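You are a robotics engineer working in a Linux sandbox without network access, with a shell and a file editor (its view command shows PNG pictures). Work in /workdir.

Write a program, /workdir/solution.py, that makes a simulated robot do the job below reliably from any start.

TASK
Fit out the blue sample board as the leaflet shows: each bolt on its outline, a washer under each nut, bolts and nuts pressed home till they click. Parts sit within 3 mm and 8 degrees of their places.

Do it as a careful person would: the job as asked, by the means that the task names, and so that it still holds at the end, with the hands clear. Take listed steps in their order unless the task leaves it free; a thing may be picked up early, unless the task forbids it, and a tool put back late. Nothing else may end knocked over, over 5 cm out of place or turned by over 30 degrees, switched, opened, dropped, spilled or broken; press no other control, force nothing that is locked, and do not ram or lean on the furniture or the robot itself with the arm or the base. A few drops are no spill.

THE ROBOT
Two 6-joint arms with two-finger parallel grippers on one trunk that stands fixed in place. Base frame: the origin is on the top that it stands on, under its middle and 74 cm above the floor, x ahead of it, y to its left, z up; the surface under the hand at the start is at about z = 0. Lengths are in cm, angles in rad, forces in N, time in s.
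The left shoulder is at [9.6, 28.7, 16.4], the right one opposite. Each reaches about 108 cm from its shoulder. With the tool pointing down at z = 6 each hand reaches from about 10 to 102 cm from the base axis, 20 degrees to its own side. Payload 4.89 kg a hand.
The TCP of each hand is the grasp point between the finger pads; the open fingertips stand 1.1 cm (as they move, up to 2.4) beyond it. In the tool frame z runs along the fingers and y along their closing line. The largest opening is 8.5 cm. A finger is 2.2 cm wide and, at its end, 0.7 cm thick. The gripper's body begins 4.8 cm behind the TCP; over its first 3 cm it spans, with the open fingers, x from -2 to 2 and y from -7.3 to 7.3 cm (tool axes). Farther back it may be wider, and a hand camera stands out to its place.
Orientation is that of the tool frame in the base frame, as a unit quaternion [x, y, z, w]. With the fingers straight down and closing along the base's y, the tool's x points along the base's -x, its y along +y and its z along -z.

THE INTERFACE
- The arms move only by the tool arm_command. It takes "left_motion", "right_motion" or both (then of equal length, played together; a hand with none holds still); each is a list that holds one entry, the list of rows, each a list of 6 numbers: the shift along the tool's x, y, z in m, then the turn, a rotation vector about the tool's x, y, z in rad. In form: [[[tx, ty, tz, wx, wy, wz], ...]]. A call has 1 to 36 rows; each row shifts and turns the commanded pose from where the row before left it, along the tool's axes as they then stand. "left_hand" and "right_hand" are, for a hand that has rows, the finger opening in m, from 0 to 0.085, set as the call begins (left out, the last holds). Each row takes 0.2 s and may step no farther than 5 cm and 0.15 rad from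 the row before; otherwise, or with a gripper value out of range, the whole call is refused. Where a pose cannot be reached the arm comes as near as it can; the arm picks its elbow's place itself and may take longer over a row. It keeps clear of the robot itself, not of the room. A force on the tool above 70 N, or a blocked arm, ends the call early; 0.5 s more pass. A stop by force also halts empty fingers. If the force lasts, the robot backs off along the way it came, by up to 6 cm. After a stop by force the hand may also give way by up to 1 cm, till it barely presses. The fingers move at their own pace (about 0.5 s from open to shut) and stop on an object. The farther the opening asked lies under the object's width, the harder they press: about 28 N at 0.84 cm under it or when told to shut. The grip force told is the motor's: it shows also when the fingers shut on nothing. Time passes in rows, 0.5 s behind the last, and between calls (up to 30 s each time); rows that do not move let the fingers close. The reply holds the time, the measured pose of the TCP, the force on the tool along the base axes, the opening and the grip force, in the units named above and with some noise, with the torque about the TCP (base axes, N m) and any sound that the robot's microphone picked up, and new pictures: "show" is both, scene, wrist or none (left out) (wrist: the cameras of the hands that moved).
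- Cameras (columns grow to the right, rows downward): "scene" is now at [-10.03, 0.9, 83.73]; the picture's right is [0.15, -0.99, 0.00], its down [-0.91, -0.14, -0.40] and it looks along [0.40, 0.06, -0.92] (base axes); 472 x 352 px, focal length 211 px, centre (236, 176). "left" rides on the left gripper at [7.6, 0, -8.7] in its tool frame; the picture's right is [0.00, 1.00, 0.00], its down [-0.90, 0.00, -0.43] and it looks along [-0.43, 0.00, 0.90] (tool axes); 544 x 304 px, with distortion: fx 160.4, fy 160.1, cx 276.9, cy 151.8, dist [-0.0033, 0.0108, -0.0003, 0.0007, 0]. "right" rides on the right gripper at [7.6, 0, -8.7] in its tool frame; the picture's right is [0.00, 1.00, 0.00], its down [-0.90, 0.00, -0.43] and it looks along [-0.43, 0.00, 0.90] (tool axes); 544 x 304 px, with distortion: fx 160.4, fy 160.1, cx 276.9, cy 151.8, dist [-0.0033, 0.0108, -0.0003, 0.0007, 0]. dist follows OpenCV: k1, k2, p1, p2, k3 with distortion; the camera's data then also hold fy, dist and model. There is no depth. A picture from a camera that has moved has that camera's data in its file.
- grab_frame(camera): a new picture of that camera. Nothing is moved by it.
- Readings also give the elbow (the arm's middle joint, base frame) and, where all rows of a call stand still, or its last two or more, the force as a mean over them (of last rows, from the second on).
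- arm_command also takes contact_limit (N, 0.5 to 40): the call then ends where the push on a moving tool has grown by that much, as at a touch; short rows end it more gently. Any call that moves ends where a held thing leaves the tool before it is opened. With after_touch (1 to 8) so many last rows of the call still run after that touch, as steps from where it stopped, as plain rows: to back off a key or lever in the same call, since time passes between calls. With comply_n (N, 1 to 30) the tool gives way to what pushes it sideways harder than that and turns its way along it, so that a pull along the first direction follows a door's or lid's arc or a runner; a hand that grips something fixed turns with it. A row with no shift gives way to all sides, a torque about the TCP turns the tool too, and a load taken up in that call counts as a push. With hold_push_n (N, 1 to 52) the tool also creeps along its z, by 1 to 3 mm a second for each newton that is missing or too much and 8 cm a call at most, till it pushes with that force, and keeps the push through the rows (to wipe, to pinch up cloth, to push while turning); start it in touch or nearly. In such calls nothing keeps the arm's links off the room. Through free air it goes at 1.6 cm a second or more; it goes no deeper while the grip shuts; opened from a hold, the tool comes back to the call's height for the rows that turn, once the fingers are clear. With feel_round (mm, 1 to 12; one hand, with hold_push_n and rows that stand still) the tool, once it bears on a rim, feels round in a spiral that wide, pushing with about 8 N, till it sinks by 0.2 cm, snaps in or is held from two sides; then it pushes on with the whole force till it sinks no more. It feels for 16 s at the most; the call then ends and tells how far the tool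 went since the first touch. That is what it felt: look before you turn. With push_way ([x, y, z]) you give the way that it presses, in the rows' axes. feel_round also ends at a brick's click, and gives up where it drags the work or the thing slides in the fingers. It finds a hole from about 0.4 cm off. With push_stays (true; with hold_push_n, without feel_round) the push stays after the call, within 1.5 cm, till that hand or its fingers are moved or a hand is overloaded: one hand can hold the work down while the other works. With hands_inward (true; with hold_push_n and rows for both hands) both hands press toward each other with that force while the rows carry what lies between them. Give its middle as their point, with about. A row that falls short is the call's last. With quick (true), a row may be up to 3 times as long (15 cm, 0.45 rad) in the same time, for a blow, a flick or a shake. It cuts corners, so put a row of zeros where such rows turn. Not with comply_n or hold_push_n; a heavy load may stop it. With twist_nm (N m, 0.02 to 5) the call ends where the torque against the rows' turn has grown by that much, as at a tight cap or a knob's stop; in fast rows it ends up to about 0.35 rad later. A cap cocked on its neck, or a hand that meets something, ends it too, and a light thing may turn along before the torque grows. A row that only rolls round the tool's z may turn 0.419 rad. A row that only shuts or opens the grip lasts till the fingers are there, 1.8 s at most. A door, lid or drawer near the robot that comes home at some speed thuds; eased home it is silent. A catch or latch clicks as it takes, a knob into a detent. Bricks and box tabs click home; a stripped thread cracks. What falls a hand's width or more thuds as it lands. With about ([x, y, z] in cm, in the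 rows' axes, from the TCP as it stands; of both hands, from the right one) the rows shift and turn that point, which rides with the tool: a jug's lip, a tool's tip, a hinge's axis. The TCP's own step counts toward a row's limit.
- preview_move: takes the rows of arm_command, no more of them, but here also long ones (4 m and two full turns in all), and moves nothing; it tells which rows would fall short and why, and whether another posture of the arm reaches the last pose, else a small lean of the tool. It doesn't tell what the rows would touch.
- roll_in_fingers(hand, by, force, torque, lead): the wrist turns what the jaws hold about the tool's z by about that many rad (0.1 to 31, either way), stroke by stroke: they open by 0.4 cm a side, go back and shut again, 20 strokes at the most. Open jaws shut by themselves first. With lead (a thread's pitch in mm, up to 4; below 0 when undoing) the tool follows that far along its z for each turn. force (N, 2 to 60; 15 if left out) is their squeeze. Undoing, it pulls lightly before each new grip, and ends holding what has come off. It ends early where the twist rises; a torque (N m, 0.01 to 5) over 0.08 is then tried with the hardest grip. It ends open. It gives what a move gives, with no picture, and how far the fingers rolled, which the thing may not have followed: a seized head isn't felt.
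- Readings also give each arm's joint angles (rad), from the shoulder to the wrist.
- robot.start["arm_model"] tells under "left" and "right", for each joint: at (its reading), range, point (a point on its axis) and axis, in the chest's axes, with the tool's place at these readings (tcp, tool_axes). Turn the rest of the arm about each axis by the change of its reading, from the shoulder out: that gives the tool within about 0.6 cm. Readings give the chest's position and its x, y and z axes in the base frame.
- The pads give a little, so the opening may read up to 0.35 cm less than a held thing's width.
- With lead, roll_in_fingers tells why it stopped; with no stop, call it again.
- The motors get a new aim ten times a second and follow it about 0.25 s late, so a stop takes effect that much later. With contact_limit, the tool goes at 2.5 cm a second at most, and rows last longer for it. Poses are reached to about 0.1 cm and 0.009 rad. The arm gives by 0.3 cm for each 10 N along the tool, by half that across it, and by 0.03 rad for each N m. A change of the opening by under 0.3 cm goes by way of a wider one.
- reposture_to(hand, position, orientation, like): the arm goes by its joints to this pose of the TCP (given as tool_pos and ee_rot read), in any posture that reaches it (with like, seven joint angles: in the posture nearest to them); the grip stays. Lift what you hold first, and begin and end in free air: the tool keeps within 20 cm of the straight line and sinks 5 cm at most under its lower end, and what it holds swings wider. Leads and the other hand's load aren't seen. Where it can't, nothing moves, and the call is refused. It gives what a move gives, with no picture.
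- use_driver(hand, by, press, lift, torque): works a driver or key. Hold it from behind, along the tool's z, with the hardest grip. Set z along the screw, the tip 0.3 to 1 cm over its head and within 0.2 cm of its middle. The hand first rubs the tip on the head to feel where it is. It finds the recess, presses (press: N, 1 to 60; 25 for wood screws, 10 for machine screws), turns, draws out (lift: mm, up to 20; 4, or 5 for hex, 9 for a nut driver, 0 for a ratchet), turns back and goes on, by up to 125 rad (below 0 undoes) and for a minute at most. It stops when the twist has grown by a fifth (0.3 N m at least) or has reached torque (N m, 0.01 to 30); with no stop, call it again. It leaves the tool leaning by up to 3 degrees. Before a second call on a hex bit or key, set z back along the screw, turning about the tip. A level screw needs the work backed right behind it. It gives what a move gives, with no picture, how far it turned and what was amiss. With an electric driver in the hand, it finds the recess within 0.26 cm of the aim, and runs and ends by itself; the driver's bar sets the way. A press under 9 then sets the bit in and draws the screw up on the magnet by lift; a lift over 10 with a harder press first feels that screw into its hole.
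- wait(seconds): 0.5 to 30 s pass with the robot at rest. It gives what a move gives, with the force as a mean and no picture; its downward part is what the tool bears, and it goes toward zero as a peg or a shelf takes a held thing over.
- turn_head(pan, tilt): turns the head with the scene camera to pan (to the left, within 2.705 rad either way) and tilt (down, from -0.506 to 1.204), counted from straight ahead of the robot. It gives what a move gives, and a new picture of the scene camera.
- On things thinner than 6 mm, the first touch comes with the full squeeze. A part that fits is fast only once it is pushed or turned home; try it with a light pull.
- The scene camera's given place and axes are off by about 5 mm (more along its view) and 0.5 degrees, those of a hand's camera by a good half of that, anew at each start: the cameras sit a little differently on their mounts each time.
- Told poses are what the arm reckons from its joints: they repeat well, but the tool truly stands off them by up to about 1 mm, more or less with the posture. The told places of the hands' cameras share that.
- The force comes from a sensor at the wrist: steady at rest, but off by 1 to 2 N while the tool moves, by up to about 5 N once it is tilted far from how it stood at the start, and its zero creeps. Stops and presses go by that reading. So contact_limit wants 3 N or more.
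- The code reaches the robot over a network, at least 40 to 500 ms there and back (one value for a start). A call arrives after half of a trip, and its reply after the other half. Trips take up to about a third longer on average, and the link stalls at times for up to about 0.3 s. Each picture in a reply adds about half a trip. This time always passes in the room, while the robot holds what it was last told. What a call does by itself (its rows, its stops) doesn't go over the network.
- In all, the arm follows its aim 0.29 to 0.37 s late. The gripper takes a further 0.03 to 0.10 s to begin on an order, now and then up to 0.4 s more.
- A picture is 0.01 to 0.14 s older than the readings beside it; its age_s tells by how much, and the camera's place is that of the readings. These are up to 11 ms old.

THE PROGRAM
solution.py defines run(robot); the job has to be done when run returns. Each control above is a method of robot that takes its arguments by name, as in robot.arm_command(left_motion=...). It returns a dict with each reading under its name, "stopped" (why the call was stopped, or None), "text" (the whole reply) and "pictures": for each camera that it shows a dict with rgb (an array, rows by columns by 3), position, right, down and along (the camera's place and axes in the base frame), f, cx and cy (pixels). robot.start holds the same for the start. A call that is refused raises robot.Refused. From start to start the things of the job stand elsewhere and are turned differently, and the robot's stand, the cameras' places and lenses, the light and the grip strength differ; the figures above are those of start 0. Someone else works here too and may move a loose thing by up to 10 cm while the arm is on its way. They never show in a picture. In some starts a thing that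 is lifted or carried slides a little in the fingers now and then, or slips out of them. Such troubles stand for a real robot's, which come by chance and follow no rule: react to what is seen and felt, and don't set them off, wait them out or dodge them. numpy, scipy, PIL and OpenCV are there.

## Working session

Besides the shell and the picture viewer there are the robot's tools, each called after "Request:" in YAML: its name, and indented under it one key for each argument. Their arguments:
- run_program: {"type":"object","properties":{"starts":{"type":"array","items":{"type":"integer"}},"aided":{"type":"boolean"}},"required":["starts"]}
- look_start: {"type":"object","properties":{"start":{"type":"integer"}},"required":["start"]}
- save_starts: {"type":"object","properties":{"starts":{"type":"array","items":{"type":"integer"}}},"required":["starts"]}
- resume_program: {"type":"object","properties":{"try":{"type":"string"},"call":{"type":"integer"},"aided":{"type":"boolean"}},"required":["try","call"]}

Start 0 reads:
time: 0.0
left_tool_pos: [57.3, 41.81, 29.16]
left_ee_rot: [0.001, 1.0, 0.0, 0.0]
left_force: [0.0, 0.0, 0.0]
left_wrist_torque: [0.0, 0.0, 0.0]
left_opening: 8.52
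left_grasp_force: 0.1
left_joint angles: [-0.262, 0.016, 0.0, 1.696, 1.712, 1.571, -0.262]
left_elbow: [6.79, 41.51, 58.89]
right_tool_pos: [53.6, -16.53, 25.47]
right_ee_rot: [-0.001, 1.0, 0.0, 0.0]
right_force: [0.0, 0.0, 0.0]
right_wrist_torque: [0.0, 0.0, 0.0]
right_opening: 8.52
right_grasp_force: 0.0
right_joint angles: [0.241, 0.098, 0.0, 1.705, 1.805, 1.571, 0.237]
right_elbow: [9.9, -40.29, 58.71]
chest position: [0.01, 0.02, 16.39]
chest axes: [[1.0, -0.0002, 0.0], [0.0002, 1.0, 0.0], [0.0, 0.0, 1.0]]
head pan, tilt: [0.15, 1.157]
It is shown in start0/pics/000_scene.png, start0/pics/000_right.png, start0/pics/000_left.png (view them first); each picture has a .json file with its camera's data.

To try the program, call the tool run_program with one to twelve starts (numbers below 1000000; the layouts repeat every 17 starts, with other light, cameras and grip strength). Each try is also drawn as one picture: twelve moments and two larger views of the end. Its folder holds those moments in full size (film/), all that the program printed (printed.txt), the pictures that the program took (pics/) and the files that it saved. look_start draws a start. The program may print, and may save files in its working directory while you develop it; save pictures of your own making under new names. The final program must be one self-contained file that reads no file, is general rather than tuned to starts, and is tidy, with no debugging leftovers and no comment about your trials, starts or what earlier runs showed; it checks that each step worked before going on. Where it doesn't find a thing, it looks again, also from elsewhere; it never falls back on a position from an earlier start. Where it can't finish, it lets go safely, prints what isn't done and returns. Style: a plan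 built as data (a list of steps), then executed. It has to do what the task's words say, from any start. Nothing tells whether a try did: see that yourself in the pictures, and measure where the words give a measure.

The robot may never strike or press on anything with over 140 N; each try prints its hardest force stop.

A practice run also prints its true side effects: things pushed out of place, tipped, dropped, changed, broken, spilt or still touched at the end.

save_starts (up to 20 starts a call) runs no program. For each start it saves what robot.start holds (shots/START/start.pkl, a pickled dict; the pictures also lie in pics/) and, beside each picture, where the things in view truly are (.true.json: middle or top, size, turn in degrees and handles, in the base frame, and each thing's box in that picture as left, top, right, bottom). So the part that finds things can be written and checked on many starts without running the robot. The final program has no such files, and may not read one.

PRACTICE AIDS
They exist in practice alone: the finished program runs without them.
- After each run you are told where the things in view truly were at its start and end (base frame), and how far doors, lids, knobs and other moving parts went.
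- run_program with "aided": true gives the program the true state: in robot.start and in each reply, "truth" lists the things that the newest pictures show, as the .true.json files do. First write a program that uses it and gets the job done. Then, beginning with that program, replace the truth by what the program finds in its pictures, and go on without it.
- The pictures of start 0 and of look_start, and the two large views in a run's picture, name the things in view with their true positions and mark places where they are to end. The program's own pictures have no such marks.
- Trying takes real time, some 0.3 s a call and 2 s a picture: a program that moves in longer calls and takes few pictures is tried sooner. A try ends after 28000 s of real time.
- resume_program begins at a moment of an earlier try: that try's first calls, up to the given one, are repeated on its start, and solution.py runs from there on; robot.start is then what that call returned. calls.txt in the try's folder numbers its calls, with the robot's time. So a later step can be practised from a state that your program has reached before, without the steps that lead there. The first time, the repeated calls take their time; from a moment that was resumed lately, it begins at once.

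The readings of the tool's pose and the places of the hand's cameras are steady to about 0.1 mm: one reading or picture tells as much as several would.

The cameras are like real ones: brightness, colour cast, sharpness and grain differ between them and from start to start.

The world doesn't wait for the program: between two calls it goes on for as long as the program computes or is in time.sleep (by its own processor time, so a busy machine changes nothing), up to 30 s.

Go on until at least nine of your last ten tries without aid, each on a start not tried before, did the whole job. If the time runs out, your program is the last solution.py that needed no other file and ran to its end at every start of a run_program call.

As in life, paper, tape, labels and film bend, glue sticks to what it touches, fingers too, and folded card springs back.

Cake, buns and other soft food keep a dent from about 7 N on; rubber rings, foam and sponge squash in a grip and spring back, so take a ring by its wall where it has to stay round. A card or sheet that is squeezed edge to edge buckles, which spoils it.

```bash
cd /workdir && ls -laR . | head -50 && cat start0/pics/*.json; nproc; free -g; python3 -c "import cv2, scipy, numpy; print(cv2.__version__, scipy.__version__, numpy.__version__)"
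```

```text
.:
total 16
drwxr-xr-x  4 agent agent 4096 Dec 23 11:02 .
drwxr-xr-x 22 root  root  4096 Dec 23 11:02 ..
drwxr-xr-x  2 agent agent 4096 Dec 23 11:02 pics
drwxr-xr-x  3 agent agent 4096 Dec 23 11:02 start0

./pics:
total 8
drwxr-xr-x 2 agent agent 4096 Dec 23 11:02 .
drwxr-xr-x 4 agent agent 4096 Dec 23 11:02 ..

./start0:
total 12
drwxr-xr-x 3 agent agent 4096 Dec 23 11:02 .
drwxr-xr-x 4 agent agent 4096 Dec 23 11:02 ..
drwxr-xr-x 2 agent agent 4096 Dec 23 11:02 pics

./start0/pics:
total 824
drwxr-xr-x 2 agent agent   4096 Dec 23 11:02 .
drwxr-xr-x 3 agent agent   4096 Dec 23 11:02 ..
-rw-r--r-- 1 agent agent    273 Jan  1  1970 000_left.json
-rw-r--r-- 1 agent agent 259316 Jan  1  1970 000_left.png
-rw-r--r-- 1 agent agent    270 Jan  1  1970 000_right.json
-rw-r--r-- 1 agent agent 246285 Jan  1  1970 000_right.png
-rw-r--r-- 1 agent agent    193 Jan  1  1970 000_scene.json
-rw-r--r-- 1 agent agent 308339 Jan  1  1970 000_scene.png
{"position": [49.59, 41.77, 37.86], "right": [0.0022, 1.0, -0.0006], "down": [0.9022, -0.0017, 0.4314], "along": [0.4314, -0.0015, -0.9022], "f": 160.4, "cx": 276.9, "cy": 151.8, "fy": 160.1, "dist": [-0.0033, 0.0108, -0.0003, 0.0007, 0], "model": "radial", "age_s": 0.039}{"position": [45.95, -16.57, 34.1], "right": [-0.0011, 1.0, -0.0002], "down": [0.902, 0.0011, 0.4319], "along": [0.4319, 0.0003, -0.902], "f": 160.4, "cx": 276.9, "cy": 151.8, "fy": 160.1, "dist": [-0.0033, 0.0108, -0.0003, 0.0007, 0], "model": "radial", "age_s": 0.023}{"position": [-10.03, 0.9, 83.73], "right": [0.1491, -0.9888, 0.0], "down": [-0.9058, -0.1366, -0.4012], "along": [0.3967, 0.0598, -0.916], "f": 211.4, "cx": 236.0, "cy": 176.0, "age_s": 0.053}2
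               total        used        free      shared  buff/cache   available
Mem:               3           0           3           0           0           3
Swap:              0           0           0
4.12.0 1.16.1 2.3.5
```

View /workdir/start0/pics/000_scene.png

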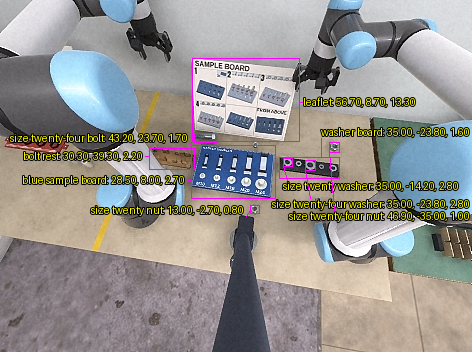

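View /workdir/start0/pics/000_right.png

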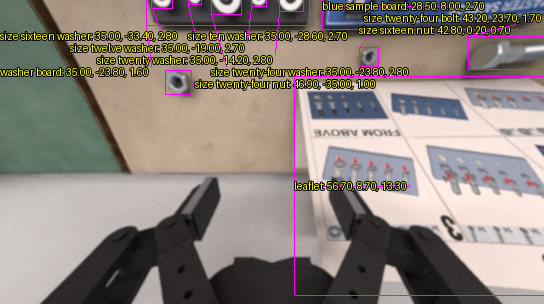

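View /workdir/start0/pics/000_left.png

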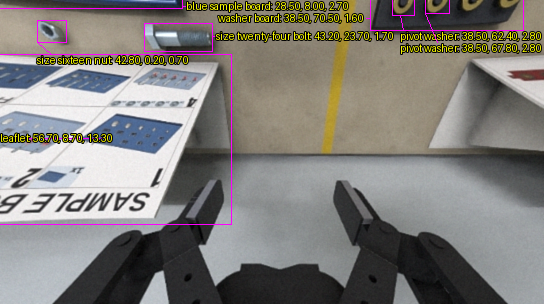

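Request:
save_starts:
  starts: [0,1,2,3,4,5,6,7,8,9,10,11,12,13,14,15,16]

```text
shots/0: start.pkl, pics/000_scene.true.json, pics/000_right.true.json, pics/000_left.true.json
shots/1: start.pkl, pics/000_scene.true.json, pics/000_right.true.json, pics/000_left.true.json
shots/2: start.pkl, pics/000_scene.true.json, pics/000_right.true.json, pics/000_left.true.json
shots/3: start.pkl, pics/000_scene.true.json, pics/000_right.true.json, pics/000_left.true.json
shots/4: start.pkl, pics/000_scene.true.json, pics/000_right.true.json, pics/000_left.true.json
shots/5: start.pkl, pics/000_scene.true.json, pics/000_right.true.json, pics/000_left.true.json
shots/6: start.pkl, pics/000_scene.true.json, pics/000_right.true.json, pics/000_left.true.json
shots/7: start.pkl, pics/000_scene.true.json, pics/000_right.true.json, pics/000_left.true.json
shots/8: start.pkl, pics/000_scene.true.json, pics/000_right.true.json, pics/000_left.true.json
shots/9: start.pkl, pics/000_scene.true.json, pics/000_right.true.json, pics/000_left.true.json
shots/10: start.pkl, pics/000_scene.true.json, pics/000_right.true.json, pics/000_left.true.json
shots/11: start.pkl, pics/000_scene.true.json, pics/000_right.true.json, pics/000_left.true.json
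shots/12: start.pkl, pics/000_scene.true.json, pics/000_right.true.json, pics/000_left.true.json
shots/13: start.pkl, pics/000_scene.true.json, pics/000_right.true.json, pics/000_left.true.json
shots/14: start.pkl, pics/000_scene.true.json, pics/000_right.true.json, pics/000_left.true.json
shots/15: start.pkl, pics/000_scene.true.json, pics/000_right.true.json, pics/000_left.true.json
shots/16: start.pkl, pics/000_scene.true.json, pics/000_right.true.json, pics/000_left.true.json
```

```bash
cd /workdir && ls shots/0/pics; cat shots/0/pics/000_scene.true.json; echo; python3 -c "
import pickle
d=pickle.load(open('shots/0/start.pkl','rb'))
for k,v in d.items():
    if k=='pictures':
        for c,p in v.items(): print(c,{a:(b if a!='rgb' else b.shape) for a,b in p.items()})
    else: print(k,v)
"
```

```text
000_left.json
000_left.png
000_left.true.json
000_right.json
000_right.png
000_right.true.json
000_scene.json
000_scene.png
000_scene.true.json
{"time_s": 0.0, "things": [{"name": "blue sample board", "centre": [28.5, 8.0, 2.7], "size": [33.0, 20.0, 5.3], "yaw": -90.0, "tilt": 0, "foot_top_z": [0.0, 5.4], "box": [191, 145, 275, 198]}, {"name": "size ten washer", "centre": [35.0, -28.6, 2.7], "size": [2.0, 2.0, 0.2], "yaw": -90.0, "tilt": 0, "foot_top_z": [2.6, 2.8]}, {"name": "size twelve washer", "centre": [35.0, -19.0, 2.7], "size": [2.4, 2.4, 0.2], "yaw": -90.0, "tilt": 0, "foot_top_z": [2.6, 2.9]}, {"name": "size sixteen washer", "centre": [35.0, -33.4, 2.8], "size": [3.0, 3.0, 0.3], "yaw": -90.0, "tilt": 0, "foot_top_z": [2.6, 2.9]}, {"name": "size twenty washer", "centre": [35.0, -14.2, 2.8], "size": [3.7, 3.7, 0.3], "yaw": -90.0, "tilt": 0, "foot_top_z": [2.6, 2.9], "box": [283, 158, 292, 166]}, {"name": "size twenty-four washer", "centre": [35.0, -23.8, 2.8],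 "size": [4.4, 4.4, 0.4], "yaw": -90.0, "tilt": 0, "foot_top_z": [2.6, 3.0], "box": [305, 160, 315, 170]}, {"name": "size sixteen nut", "centre": [42.8, 0.2, 0.7], "size": [2.4, 2.8, 1.3], "yaw": 87.0, "tilt": 0, "foot_top_z": [0.0, 1.3]}, {"name": "size twenty nut", "centre": [13.0, -2.7, 0.8], "size": [3.0, 3.5, 1.6], "yaw": 167.0, "tilt": 0, "foot_top_z": [0.0, 1.6], "box": [250, 205, 259, 213]}, {"name": "size twenty-four nut", "centre": [46.9, -35.0, 1.0], "size": [3.6, 4.2, 1.9], "yaw": -149.0, "tilt": 0, "foot_top_z": [0.0, 1.9], "box": [329, 142, 339, 152]}, {"name": "size twenty-four bolt", "centre": [43.2, 23.7, 1.7], "size": [3.6, 10.5, 4.2], "yaw": 1.0, "tilt": 6, "foot_top_z": [-0.9, 4.3], "box": [194, 133, 217, 142]}, {"name": "leaflet", "centre": [56.7, 8.7, 13.3], "size": [42.0, 19.3, 26.5], "yaw": -90.0, "tilt": 0, "foot_top_z": [0.0, 26.5], "box": [192, 58, 299, 141]}, {"name": "washer board", "centre": [35.0, -23.8, 1.6], "size": [25.2, 6.0, 3.2], "yaw": -90.0, "tilt": 0, "foot_top_z": [0.0, 3.2], "box": [279, 157, 339, 178]}, {"name": "pivot washer", "centre": [38.5, 62.4, 2.8], "size": [3.0, 3.0, 0.3], "yaw": -90.0, "tilt": 0, "foot_top_z": [2.6, 2.9]}, {"name": "bolt rest", "centre": [30.3, 39.3, 2.2], "size": [24.4, 6.8, 4.5], "yaw": -91.0, "tilt": 0, "foot_top_z": [0.0, 4.5], "box": [149, 148, 194, 169]}, {"name": "pivot washer", "centre": [38.5, 67.8, 2.8], "size": [3.0, 3.0, 0.3], "yaw": -90.0, "tilt": 0, "foot_top_z": [2.6, 2.9]}, {"name": "washer board", "centre": [38.5, 70.5, 1.6], "size": [22.2, 6.0, 3.1], "yaw": -90.0, "tilt": 0, "foot_top_z": [0.0, 3.1]}]}
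stopped None
text time: 0.0
left_tool_pos: [57.3, 41.81, 29.16]
left_ee_rot: [0.001, 1.0, 0.0, 0.0]
left_force: [0.0, 0.0, 0.0]
left_wrist_torque: [0.0, 0.0, 0.0]
left_opening: 8.52
left_grasp_force: 0.1
left_joint angles: [-0.262, 0.016, 0.0, 1.696, 1.712, 1.571, -0.262]
left_elbow: [6.79, 41.51, 58.89]
right_tool_pos: [53.6, -16.53, 25.47]
right_ee_rot: [-0.001, 1.0, 0.0, 0.0]
right_force: [0.0, 0.0, 0.0]
right_wrist_torque: [0.0, 0.0, 0.0]
right_opening: 8.52
right_grasp_force: 0.0
right_joint angles: [0.241, 0.098, 0.0, 1.705, 1.805, 1.571, 0.237]
right_elbow: [9.9, -40.29, 58.71]
chest position: [0.01, 0.02, 16.39]
chest axes: [[1.0, -0.0002, 0.0], [0.0002, 1.0, 0.0], [0.0, 0.0, 1.0]]
head pan, tilt: [0.15, 1.157]
time 0.0
left_tool_pos [57.3, 41.81, 29.16]
left_ee_rot [0.001, 1.0, 0.0, 0.0]
left_force [0.0, 0.0, 0.0]
left_wrist_torque [0.0, 0.0, 0.0]
left_opening 8.52
left_grasp_force 0.1
left_joint angles [-0.262, 0.016, 0.0, 1.696, 1.712, 1.571, -0.262]
left_elbow [6.79, 41.51, 58.89]
right_tool_pos [53.6, -16.53, 25.47]
right_ee_rot [-0.001, 1.0, 0.0, 0.0]
right_force [0.0, 0.0, 0.0]
right_wrist_torque [0.0, 0.0, 0.0]
right_opening 8.52
right_grasp_force 0.0
right_joint angles [0.241, 0.098, 0.0, 1.705, 1.805, 1.571, 0.237]
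right_elbow [9.9, -40.29, 58.71]
chest position [0.01, 0.02, 16.39]
chest axes [[1.0, -0.0002, 0.0], [0.0002, 1.0, 0.0], [0.0, 0.0, 1.0]]
head pan, tilt [0.15, 1.157]
scene {'position': array([-10.03,   0.9 ,  83.73]), 'right': array([ 0.1491, -0.9888,  0.    ]), 'down': array([-0.9058, -0.1366, -0.4012]), 'along': array([ 0.3967,  0.0598, -0.916 ]), 'f': 211.4, 'cx': 236.0, 'cy': 176.0, 'age_s': 0.053, 'rgb': (352, 472, 3)}
right {'position': array([ 45.95, -16.57,  34.1 ]), 'right': array([-1.1e-03,  1.0e+00, -2.0e-04]), 'down': array([0.902 , 0.0011, 0.4319]), 'along': array([ 4.319e-01,  3.000e-04, -9.020e-01]), 'f': 160.4, 'cx': 276.9, 'cy': 151.8, 'fy': 160.1, 'dist': array([-0.0033,  0.0108, -0.0003,  0.0007,  0.    ]), 'model': 'radial', 'age_s': 0.023, 'rgb': (304, 544, 3)}
left {'position': array([49.59, 41.77, 37.86]), 'right': array([ 2.2e-03,  1.0e+00, -6.0e-04]), 'down': array([ 0.9022, -0.0017,  0.4314]), 'along': array([ 0.4314, -0.0015, -0.9022]), 'f': 160.4, 'cx': 276.9, 'cy': 151.8, 'fy': 160.1, 'dist': array([-0.0033,  0.0108, -0.0003,  0.0007,  0.    ]), 'model': 'radial', 'age_s': 0.039, 'rgb': (304, 544, 3)}
arm_model {'left': {'at': [-0.26128, 0.01606, 0.0, 1.69611, 1.71269, 1.57062, -0.26215], 'range': [[-2.96706, 2.96706], [-1.65806, 1.95477], [0.0, 0.0], [0.03491, 2.86234], [-1.15192, 4.76475], [-2.96706, 2.96706], [-3.05433, 3.05433]], 'point': [[6.0, 42.0, 0.0], [9.56, 28.67, 0.0], [9.56, 28.67, 0.0], [6.84, 41.5, 42.5], [44.33, 51.52, 36.97], [47.61, 39.25, 36.97], [57.28, 41.84, 26.98]], 'axis': [[0.0, 0.0, -1.0], [-0.2583, 0.9661, 0.0], [0.0, 0.0, 0.0], [-0.2583, 0.9661, 0.0], [0.2583, -0.9661, 0.0], [0.9661, 0.2583, 0.0005], [-0.0005, 0.0001, 1.0]], 'slides': [False, False, False, False, False, False, False], 'tcp': [57.29, 41.84, 12.77],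 'tool_axes': [[-1.0, 0.0009, -0.0005], [0.0009, 1.0, -0.0001], [0.0005, -0.0001, -1.0]]}, 'right': {'at': [0.24086, 0.09809, 0.0, 1.70519, 1.80432, 1.5701, 0.23824], 'range': [[-2.96706, 2.96706], [-1.65806, 1.95477], [0.0, 0.0], [0.03491, 2.86234], [-1.15192, 4.76475], [-2.96706, 2.96706], [-3.05433, 3.05433]], 'point': [[6.0, -42.0, 0.0], [2.71, -28.6, 0.0], [2.71, -28.6, 0.0], [9.88, -40.33, 42.3], [46.92, -31.23, 33.26], [43.89, -18.89, 33.26], [53.61, -16.5, 23.27]], 'axis': [[0.0, 0.0, 1.0], [-0.2386, 0.9711, 0.0], [0.0, 0.0, 0.0], [-0.2386, 0.9711, 0.0], [0.2386, -0.9711, 0.0], [-0.9711, -0.2386, -0.0009], [0.0008, 0.0008, -1.0]], 'slides': [False, False, False, False, False, False, False], 'tcp': [53.62, -16.49, 9.07], 'tool_axes': [[-1.0, -0.0027, -0.0008], [-0.0027, 1.0, 0.0008], [0.0008, 0.0008, -1.0]]}}
```

```bash
cd /workdir && mkdir -p v && python3 -c "
import pickle, cv2, numpy as np
ims=[]
for s in range(17):
    d=pickle.load(open(f'shots/{s}/start.pkl','rb'))
    im=d['pictures']['scene']['rgb'][...,::-1].copy()
    cv2.putText(im,str(s),(5,20),0,0.7,(0,0,255),2)
    ims.append(im); print(s,im.shape,d['pictures']['scene']['position'],d['pictures']['scene']['f'],d['head pan, tilt'],d['left_tool_pos'],d['right_tool_pos'],d['chest position'],d['pictures']['left']['f'],d['pictures']['left']['rgb'].shape)
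ims.append(ims[0]*0)
for k in range(3):
    g=ims[k*6:k*6+6]
    cv2.imwrite(f'v/m{k}.png',np.vstack([np.hstack(g[:3]),np.hstack(g[3:])]))
d=pickle.load(open(f'shots/0/start.pkl','rb'))
im=d['pictures']['scene']['rgb'][...,::-1]
cv2.imwrite('v/z0.png',cv2.resize(im[50:220,130:350],None,fx=6,fy=6,interpolation=cv2.INTER_CUBIC))
"
python3 -c "
import json,glob
for s in range(17):
    seen={}
    for f in glob.glob(f'shots/{s}/pics/*.true.json'):
        for t in json.load(open(f))['things']:
            seen[(t['name'],tuple(t['centre']))]=t
    print('---',s)
    for k,t in sorted(seen.items()): print('  ',t['name'],t['centre'],t['size'],t['yaw'],t['tilt'],t['foot_top_z'], {a:b for a,b in t.items() if a not in ('name','centre','size','yaw','tilt','foot_top_z','box')} or '')
" > v/truth.txt; head -120 v/truth.txt
```

```text
0 (352, 472, 3) [-10.03   0.9   83.73] 211.4 [0.15, 1.157] [57.3, 41.81, 29.16] [53.6, -16.53, 25.47] [0.01, 0.02, 16.39] 160.4 (304, 544, 3)
1 (352, 472, 3) [-9.97  1.91 83.97] 211.4 [0.307, 1.119] [62.3, 48.83, 29.0] [56.11, -1.19, 32.28] [-0.01, 0.01, 16.38] 160.4 (304, 544, 3)
2 (352, 472, 3) [-10.4    0.74  83.44] 193.3 [0.133, 1.21] [52.53, 19.74, 26.56] [61.66, -30.58, 34.52] [0.0, -0.02, 16.41] 160.4 (304, 544, 3)
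3 (352, 472, 3) [-9.61  0.63 84.06] 236.6 [0.098, 1.107] [63.85, 30.67, 30.89] [51.26, -22.76, 34.61] [0.0, -0.01, 16.39] 160.4 (304, 544, 3)
4 (352, 472, 3) [-9.77 -0.14 83.89] 242.9 [-0.023, 1.133] [38.81, -0.48, 34.3] [53.41, -54.72, 33.44] [-0.01, -0.02, 16.41] 160.4 (304, 544, 3)
5 (352, 472, 3) [-9.89  0.79 83.68] 220.4 [0.129, 1.148] [53.88, 15.58, 31.43] [63.32, -29.51, 32.42] [0.01, 0.03, 16.4] 160.4 (304, 544, 3)
6 (352, 472, 3) [-9.92  1.48 83.91] 177.7 [0.237, 1.129] [51.08, 30.18, 34.54] [46.74, -8.2, 35.0] [0.0, -0.0, 16.38] 160.4 (304, 544, 3)
7 (352, 472, 3) [-9.66  1.41 84.11] 193.3 [0.218, 1.098] [59.93, 20.92, 34.37] [48.41, -28.46, 29.71] [-0.0, 0.02, 16.41] 160.4 (304, 544, 3)
8 (352, 472, 3) [-9.82  0.55 83.86] 197.7 [0.089, 1.138] [52.84, 18.81, 25.25] [57.63, -23.17, 25.61] [-0.02, -0.01, 16.41] 160.4 (304, 544, 3)
9 (352, 472, 3) [-9.33  0.41 84.29] 206.7 [0.061, 1.07] [66.96, 27.16, 28.3] [60.4, -21.63, 29.57] [0.0, -0.01, 16.38] 160.4 (304, 544, 3)
10 (352, 472, 3) [-9.71  0.74 83.98] 218.1 [0.117, 1.119] [65.04, 36.44, 27.58] [56.8, -24.2, 32.94] [-0.0, -0.01, 16.39] 160.4 (304, 544, 3)
11 (352, 472, 3) [-9.81 -0.32 83.86] 224.1 [-0.052, 1.138] [52.04, 21.05, 25.7] [52.18, -20.72, 25.6] [0.0, 0.01, 16.4] 160.4 (304, 544, 3)
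12 (352, 472, 3) [-9.73  1.08 84.  ] 220.6 [0.171, 1.115] [51.91, 21.29, 30.35] [53.43, -17.04, 26.87] [-0.01, 0.01, 16.41] 160.4 (304, 544, 3)
13 (352, 472, 3) [-9.5   0.43 84.13] 206.7 [0.066, 1.094] [61.11, 23.36, 26.02] [54.26, -26.75, 30.16] [0.0, -0.01, 16.4] 160.4 (304, 544, 3)
14 (352, 472, 3) [-9.19 -0.14 84.41] 191.5 [-0.021, 1.052] [55.83, 4.94, 27.06] [56.7, -48.49, 30.41] [-0.01, -0.01, 16.39] 160.4 (304, 544, 3)
15 (352, 472, 3) [-9.73  1.65 84.1 ] 188.7 [0.257, 1.1] [51.85, 38.17, 35.16] [55.94, -4.55, 25.61] [-0.0, 0.01, 16.39] 160.4 (304, 544, 3)
16 (352, 472, 3) [-9.9   0.12 83.77] 235.8 [0.019, 1.152] [60.45, 14.93, 28.98] [59.13, -29.07, 29.58] [0.01, 0.0, 16.41] 160.4 (304, 544, 3)
--- 0
   blue sample board [28.5, 8.0, 2.7] [33.0, 20.0, 5.3] -90.0 0 [0.0, 5.4] 
   bolt rest [30.3, 39.3, 2.2] [24.4, 6.8, 4.5] -91.0 0 [0.0, 4.5] 
   leaflet [56.7, 8.7, 13.3] [42.0, 19.3, 26.5] -90.0 0 [0.0, 26.5] 
   pivot washer [38.5, 62.4, 2.8] [3.0, 3.0, 0.3] -90.0 0 [2.6, 2.9] 
   pivot washer [38.5, 67.8, 2.8] [3.0, 3.0, 0.3] -90.0 0 [2.6, 2.9] 
   size sixteen nut [42.8, 0.2, 0.7] [2.4, 2.8, 1.3] 87.0 0 [0.0, 1.3] 
   size sixteen washer [35.0, -33.4, 2.8] [3.0, 3.0, 0.3] -90.0 0 [2.6, 2.9] 
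   size ten washer [35.0, -28.6, 2.7] [2.0, 2.0, 0.2] -90.0 0 [2.6, 2.8] 
   size twelve washer [35.0, -19.0, 2.7] [2.4, 2.4, 0.2] -90.0 0 [2.6, 2.9] 
   size twenty nut [13.0, -2.7, 0.8] [3.0, 3.5, 1.6] 167.0 0 [0.0, 1.6] 
   size twenty washer [35.0, -14.2, 2.8] [3.7, 3.7, 0.3] -90.0 0 [2.6, 2.9] 
   size twenty-four bolt [43.2, 23.7, 1.7] [3.6, 10.5, 4.2] 1.0 6 [-0.9, 4.3] 
   size twenty-four nut [46.9, -35.0, 1.0] [3.6, 4.2, 1.9] -149.0 0 [0.0, 1.9] 
   size twenty-four washer [35.0, -23.8, 2.8] [4.4, 4.4, 0.4] -90.0 0 [2.6, 3.0] 
   washer board [35.0, -23.8, 1.6] [25.2, 6.0, 3.2] -90.0 0 [0.0, 3.2] 
   washer board [38.5, 70.5, 1.6] [22.2, 6.0, 3.1] -90.0 0 [0.0, 3.1] 
--- 1
   blue sample board [33.5, 12.7, 2.7] [33.0, 20.0, 5.3] -93.0 0 [0.0, 5.4] 
   leaflet [61.4, 13.0, 13.3] [42.0, 19.3, 26.5] -90.0 0 [0.0, 26.5] 
   pivot washer [43.5, 67.4, 2.8] [3.0, 3.0, 0.3] -90.0 0 [2.6, 2.9] 
   size sixteen nut [48.5, -2.3, 0.7] [2.4, 2.8, 1.3] 168.0 0 [0.0, 1.3] 
   size sixteen washer [42.4, -28.7, 2.8] [3.0, 3.0, 0.3] -86.0 0 [2.6, 2.9] 
   size ten bolt [36.8, 49.6, 2.3] [1.7, 6.6, 2.0] -85.0 9 [1.2, 3.4] 
   size ten nut [53.0, -12.4, 0.4] [1.7, 2.0, 0.8] 96.0 0 [0.0, 0.8] 
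   size ten washer [42.1, -23.9, 2.7] [2.0, 2.0, 0.2] -86.0 0 [2.6, 2.8] 
   size twelve bolt [45.3, 42.8, 0.8] [1.9, 7.2, 2.2] 156.0 30 [-0.9, 2.4] 
   size twelve washer [41.5, -14.3, 2.7] [2.4, 2.4, 0.2] -86.0 0 [2.6, 2.9] 
   size twenty bolt [38.0, 34.7, 3.1] [3.0, 9.2, 3.5] -85.0 4 [1.3, 4.9] 
   size twenty nut [12.3, -8.5, 0.8] [3.0, 3.5, 1.6] -169.0 0 [0.0, 1.6] 
   size twenty washer [41.2, -9.6, 2.8] [3.7, 3.7, 0.3] -86.0 0 [2.6, 2.9] 
   size twenty-four bolt [28.3, 58.8, 1.7] [3.6, 10.5, 4.2] -168.0 6 [-0.9, 4.3] 
   size twenty-four nut [27.9, -8.2, 1.0] [3.6, 4.2, 1.9] 80.0 0 [0.0, 1.9] 
   size twenty-four washer [41.8, -19.1, 2.8] [4.4, 4.4, 0.4] -86.0 0 [2.6, 3.0] 
--- 2
   blue sample board [20.8, 3.8, 2.7] [33.0, 20.0, 5.3] 94.0 0 [0.0, 5.4] 
   bolt rest [30.6, 35.2, 2.2] [24.4, 6.8, 4.5] -92.0 0 [0.0, 4.5] 
   leaflet [56.4, 3.0, 13.3] [42.0, 19.3, 26.5] -90.0 0 [0.0, 26.5] 
   size sixteen bolt [28.8, 50.6, 1.0] [2.4, 8.0, 2.8] 143.0 30 [-1.0, 3.1] 
   size ten bolt [30.9, 40.4, 2.3] [1.7, 6.6, 2.0] -92.0 9 [1.2, 3.4] 
   size ten nut [42.9, -25.5, 0.4] [1.7, 2.0, 0.8] 58.0 0 [0.0, 0.8] 
   size twelve bolt [41.8, 36.2, 0.8] [1.9, 7.2, 2.2] -63.0 30 [-0.9, 2.4] 
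   size twenty bolt [38.3, 7.1, 1.3] [3.0, 9.2, 3.5] 48.0 30 [-1.3, 3.8] 
   size twenty nut [0.8, -29.6, 0.8] [3.0, 3.5, 1.6] 175.0 0 [0.0, 1.6] 
   size twenty washer [34.0, -19.9, 2.8] [3.7, 3.7, 0.3] -83.0 0 [2.6, 2.9] 
   size twenty-four bolt [21.1, 29.3, 1.7] [3.6, 10.5, 4.2] 26.0 6 [-0.9, 4.3] 
   size twenty-four nut [22.5, -24.6, 1.0] [3.6, 4.2, 1.9] 42.0 0 [0.0, 1.9] 
   size twenty-four washer [35.2, -29.5, 2.8] [4.4, 4.4, 0.4] -83.0 0 [2.6, 3.0] 
   washer board [35.2, -29.5, 1.6] [25.2, 6.0, 3.2] -83.0 0 [0.0, 3.2] 
--- 3
   blue sample board [33.5, 3.0, 2.7] [33.0, 20.0, 5.3] -90.0 0 [0.0, 5.4] 
   leaflet [61.4, 3.0, 13.3] [42.0, 19.3, 26.5] -90.0 0 [0.0, 26.5] 
   size sixteen bolt [41.1, 46.9, 1.0] [2.4, 8.0, 2.8] 180.0 30 [-1.0, 3.1] 
   size sixteen nut [56.4, -23.9, 0.7] [2.4, 2.8, 1.3] 65.0 0 [0.0, 1.3] 
   size sixteen washer [38.8, -41.0, 2.8] [3.0, 3.0, 0.3] -79.0 0 [2.6, 2.9] 
   size ten bolt [35.5, 40.1, 2.3] [1.7, 6.6, 2.0] -90.0 9 [1.2, 3.4] 
   size ten nut [46.9, -22.6, 0.4] [1.7, 2.0, 0.8] 129.0 0 [0.0, 0.8] 
   size ten washer [37.9, -36.3, 2.7] [2.0, 2.0, 0.2] -79.0 0 [2.6, 2.8] 
   size twelve bolt [29.9, 21.7, 0.8] [1.9, 7.2, 2.2] -96.0 30 [-0.9, 2.4] 
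   size twelve washer [36.0, -26.9, 2.7] [2.4, 2.4, 0.2] -79.0 0 [2.6, 2.9] 
   size twenty bolt [46.3, 30.7, 1.3] [3.0, 9.2, 3.5] -88.0 30 [-1.3, 3.8] 
   size twenty nut [15.2, -3.5, 0.8] [3.0, 3.5, 1.6] -127.0 0 [0.0, 1.6] 
   size twenty washer [35.1, -22.1, 2.8] [3.7, 3.7, 0.3] -79.0 0 [2.6, 2.9] 
   size twenty-four nut [17.0, -18.7, 1.0] [3.6, 4.2, 1.9] -112.0 0 [0.0, 1.9] 
   size twenty-four washer [37.0, -31.6, 2.8] [4.4, 4.4, 0.4] -79.0 0 [2.6, 3.0] 
   washer board [37.0, -31.6, 1.6] [25.2, 6.0, 3.2] -79.0 0 [0.0, 3.2] 
--- 4
   blue sample board [22.4, -10.8, 2.7] [33.0, 20.0, 5.3] -80.0 0 [0.0, 5.4] 
   size sixteen bolt [46.7, 8.8, 1.0] [2.4, 8.0, 2.8] 30.0 30 [-1.0, 3.1] 
   size sixteen nut [39.2, -6.8, 0.7] [2.4, 2.8, 1.3] 161.0 0 [0.0, 1.3] 
   size sixteen washer [41.9, -47.5, 2.8] [3.0, 3.0, 0.3] -85.0 0 [2.6, 2.9] 
   size ten bolt [40.6, 34.0, 2.3] [1.7, 6.6, 2.0] -88.0 11 [1.2, 3.5] 
   size ten nut [48.5, -28.6, 0.4] [1.7, 2.0, 0.8] -116.0 0 [0.0, 0.8] 
   size ten washer [41.5, -42.8, 2.7] [2.0, 2.0, 0.2] -85.0 0 [2.6, 2.8] 
   size twelve bolt [24.3, 23.2, 0.8] [1.9, 7.2, 2.2] 5.0 30 [-0.9, 2.4] 
   size twelve nut [27.3, -36.3, 0.5] [1.9, 2.2, 1.0] 26.0 0 [0.0, 1.0] 
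   size twelve washer [40.7, -33.2, 2.7] [2.4, 2.4, 0.2] -85.0 0 [2.6, 2.9] 
   size twenty bolt [26.4, 15.2, 1.3] [3.0, 9.2, 3.5] -101.0 30 [-1.3, 3.8] 
   size twenty nut [29.2, -41.0, 0.8] [3.0, 3.5, 1.6] -101.0 0 [0.0, 1.6] 
   size twenty washer [40.2, -28.4, 2.8] [3.7, 3.7, 0.3] -85.0 0 [2.6, 2.9] 
   size twenty-four bolt [39.4, 43.1, 1.5] [3.6, 10.5, 4.2] 0.0 90 [-0.6, 3.7] 
   size twenty-four nut [45.3, -7.0, 1.0] [3.6, 4.2, 1.9] -63.0 0 [0.0, 1.9] 
   size twenty-four washer [41.1, -38.0, 2.8] [4.4, 4.4, 0.4] -85.0 0 [2.6, 3.0] 
--- 5
   blue sample board [25.1, 2.5, 2.7] [33.0, 20.0, 5.3] -4.0 0 [0.0, 5.4] 
   bolt rest [35.0, 35.3, 2.2] [24.4, 6.8, 4.5] -94.0 0 [0.0, 4.5] 
   leaflet [60.1, 0.4, 13.3] [42.0, 19.3, 26.5] -94.0 0 [0.0, 26.5] 
   size sixteen bolt [33.9, 49.9, 1.0] [2.4, 8.0, 2.8] -58.0 30 [-1.0, 3.1] 
   size sixteen nut [48.5, -42.3, 0.7] [2.4, 2.8, 1.3] -10.0 0 [0.0, 1.3] 
   size ten bolt [35.4, 40.5, 2.3] [1.7, 6.6, 2.0] -94.0 9 [1.2, 3.4] 
   size ten washer [38.4, -34.6, 2.7] [2.0, 2.0, 0.2] -77.0 0 [2.6, 2.8] 
   size twelve bolt [26.9, 39.1, 0.8] [1.9, 7.2, 2.2] -160.0 30 [-0.9, 2.4] 
   size twelve washer [36.4, -25.3, 2.7] [2.4, 2.4, 0.2] -77.0 0 [2.6, 2.9] 
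   size twenty bolt [22.5, 26.3, 1.3] [3.0, 9.2, 3.5] 88.0 30 [-1.3, 3.8] 
   size twenty nut [48.5, -28.3, 0.8] [3.0, 3.5, 1.6] -91.0 0 [0.0, 1.6] 
   size twenty washer [35.3, -20.6, 2.8] [3.7, 3.7, 0.3] -77.0 0 [2.6, 2.9] 
   size twenty-four bolt [44.2, 21.8, 1.7] [3.6, 10.5, 4.2] 168.0 6 [-0.9, 4.3] 
   size twenty-four nut [25.9, -34.3, 1.0] [3.6, 4.2, 1.9] 24.0 0 [0.0, 1.9] 
   size twenty-four washer [37.4, -30.0, 2.8] [4.4, 4.4, 0.4] -77.0 0 [2.6, 3.0] 
   washer board [37.4, -30.0, 1.6] [25.2, 6.0, 3.2] -77.0 0 [0.0, 3.2] 
--- 6
   blue sample board [38.6, 13.6, 2.7] [33.0, 20.0, 5.3] -88.0 0 [0.0, 5.4] 
   bolt rest [36.4, 44.4, 2.2] [24.4, 6.8, 4.5] -86.0 0 [0.0, 4.5] 
   leaflet [61.4, 13.0, 13.3] [42.0, 19.3, 26.5] -90.0 0 [0.0, 26.5] 
   size sixteen bolt [42.3, 55.5, 1.6] [2.4, 8.0, 2.8] 90.0 31 [-0.6, 3.8] 
   size sixteen washer [41.6, -29.0, 2.8] [3.0, 3.0, 0.3] -84.0 0 [2.6, 2.9] 
   size ten bolt [36.0, 49.7, 2.3] [1.7, 6.6, 2.0] -86.0 10 [1.2, 3.4] 
   size ten nut [40.9, -41.6, 0.4] [1.7, 2.0, 0.8] 140.0 0 [0.0, 0.8] 
   size ten washer [41.1, -24.2, 2.7] [2.0, 2.0, 0.2] -84.0 0 [2.6, 2.8] 
   size twelve bolt [46.8, 40.0, 0.8] [1.9, 7.2, 2.2] -131.0 30 [-0.9, 2.4] 
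   size twelve washer [40.0, -14.6, 2.7] [2.4, 2.4, 0.2] -84.0 0 [2.6, 2.9] 
   size twenty bolt [21.2, 43.7, 1.3] [3.0, 9.2, 3.5] 15.0 30 [-1.3, 3.8] 
   size twenty nut [19.2, -16.4, 0.8] [3.0, 3.5, 1.6] 156.0 0 [0.0, 1.6] 
   size twenty washer [39.5, -9.9, 2.8] [3.7, 3.7, 0.3] -84.0 0 [2.6, 2.9] 
   size twenty-four bolt [31.0, 58.9, 1.5] [3.6, 10.5, 4.2] -86.0 30 [-1.5, 4.6] 
   size twenty-four washer [40.6, -19.4, 2.8] [4.4, 4.4, 0.4] -84.0 0 [2.6, 3.0] 
   washer board [40.6, -19.4, 1.6] [25.2, 6.0, 3.2] -84.0 0 [0.0, 3.2] 
--- 7
   blue sample board [36.9, 8.1, 2.7] [33.0, 20.0, 5.3] -95.0 0 [0.0, 5.4] 
   leaflet [60.5, 7.9, 13.3] [42.0, 19.3, 26.5] -90.0 0 [0.0, 26.5] 
```

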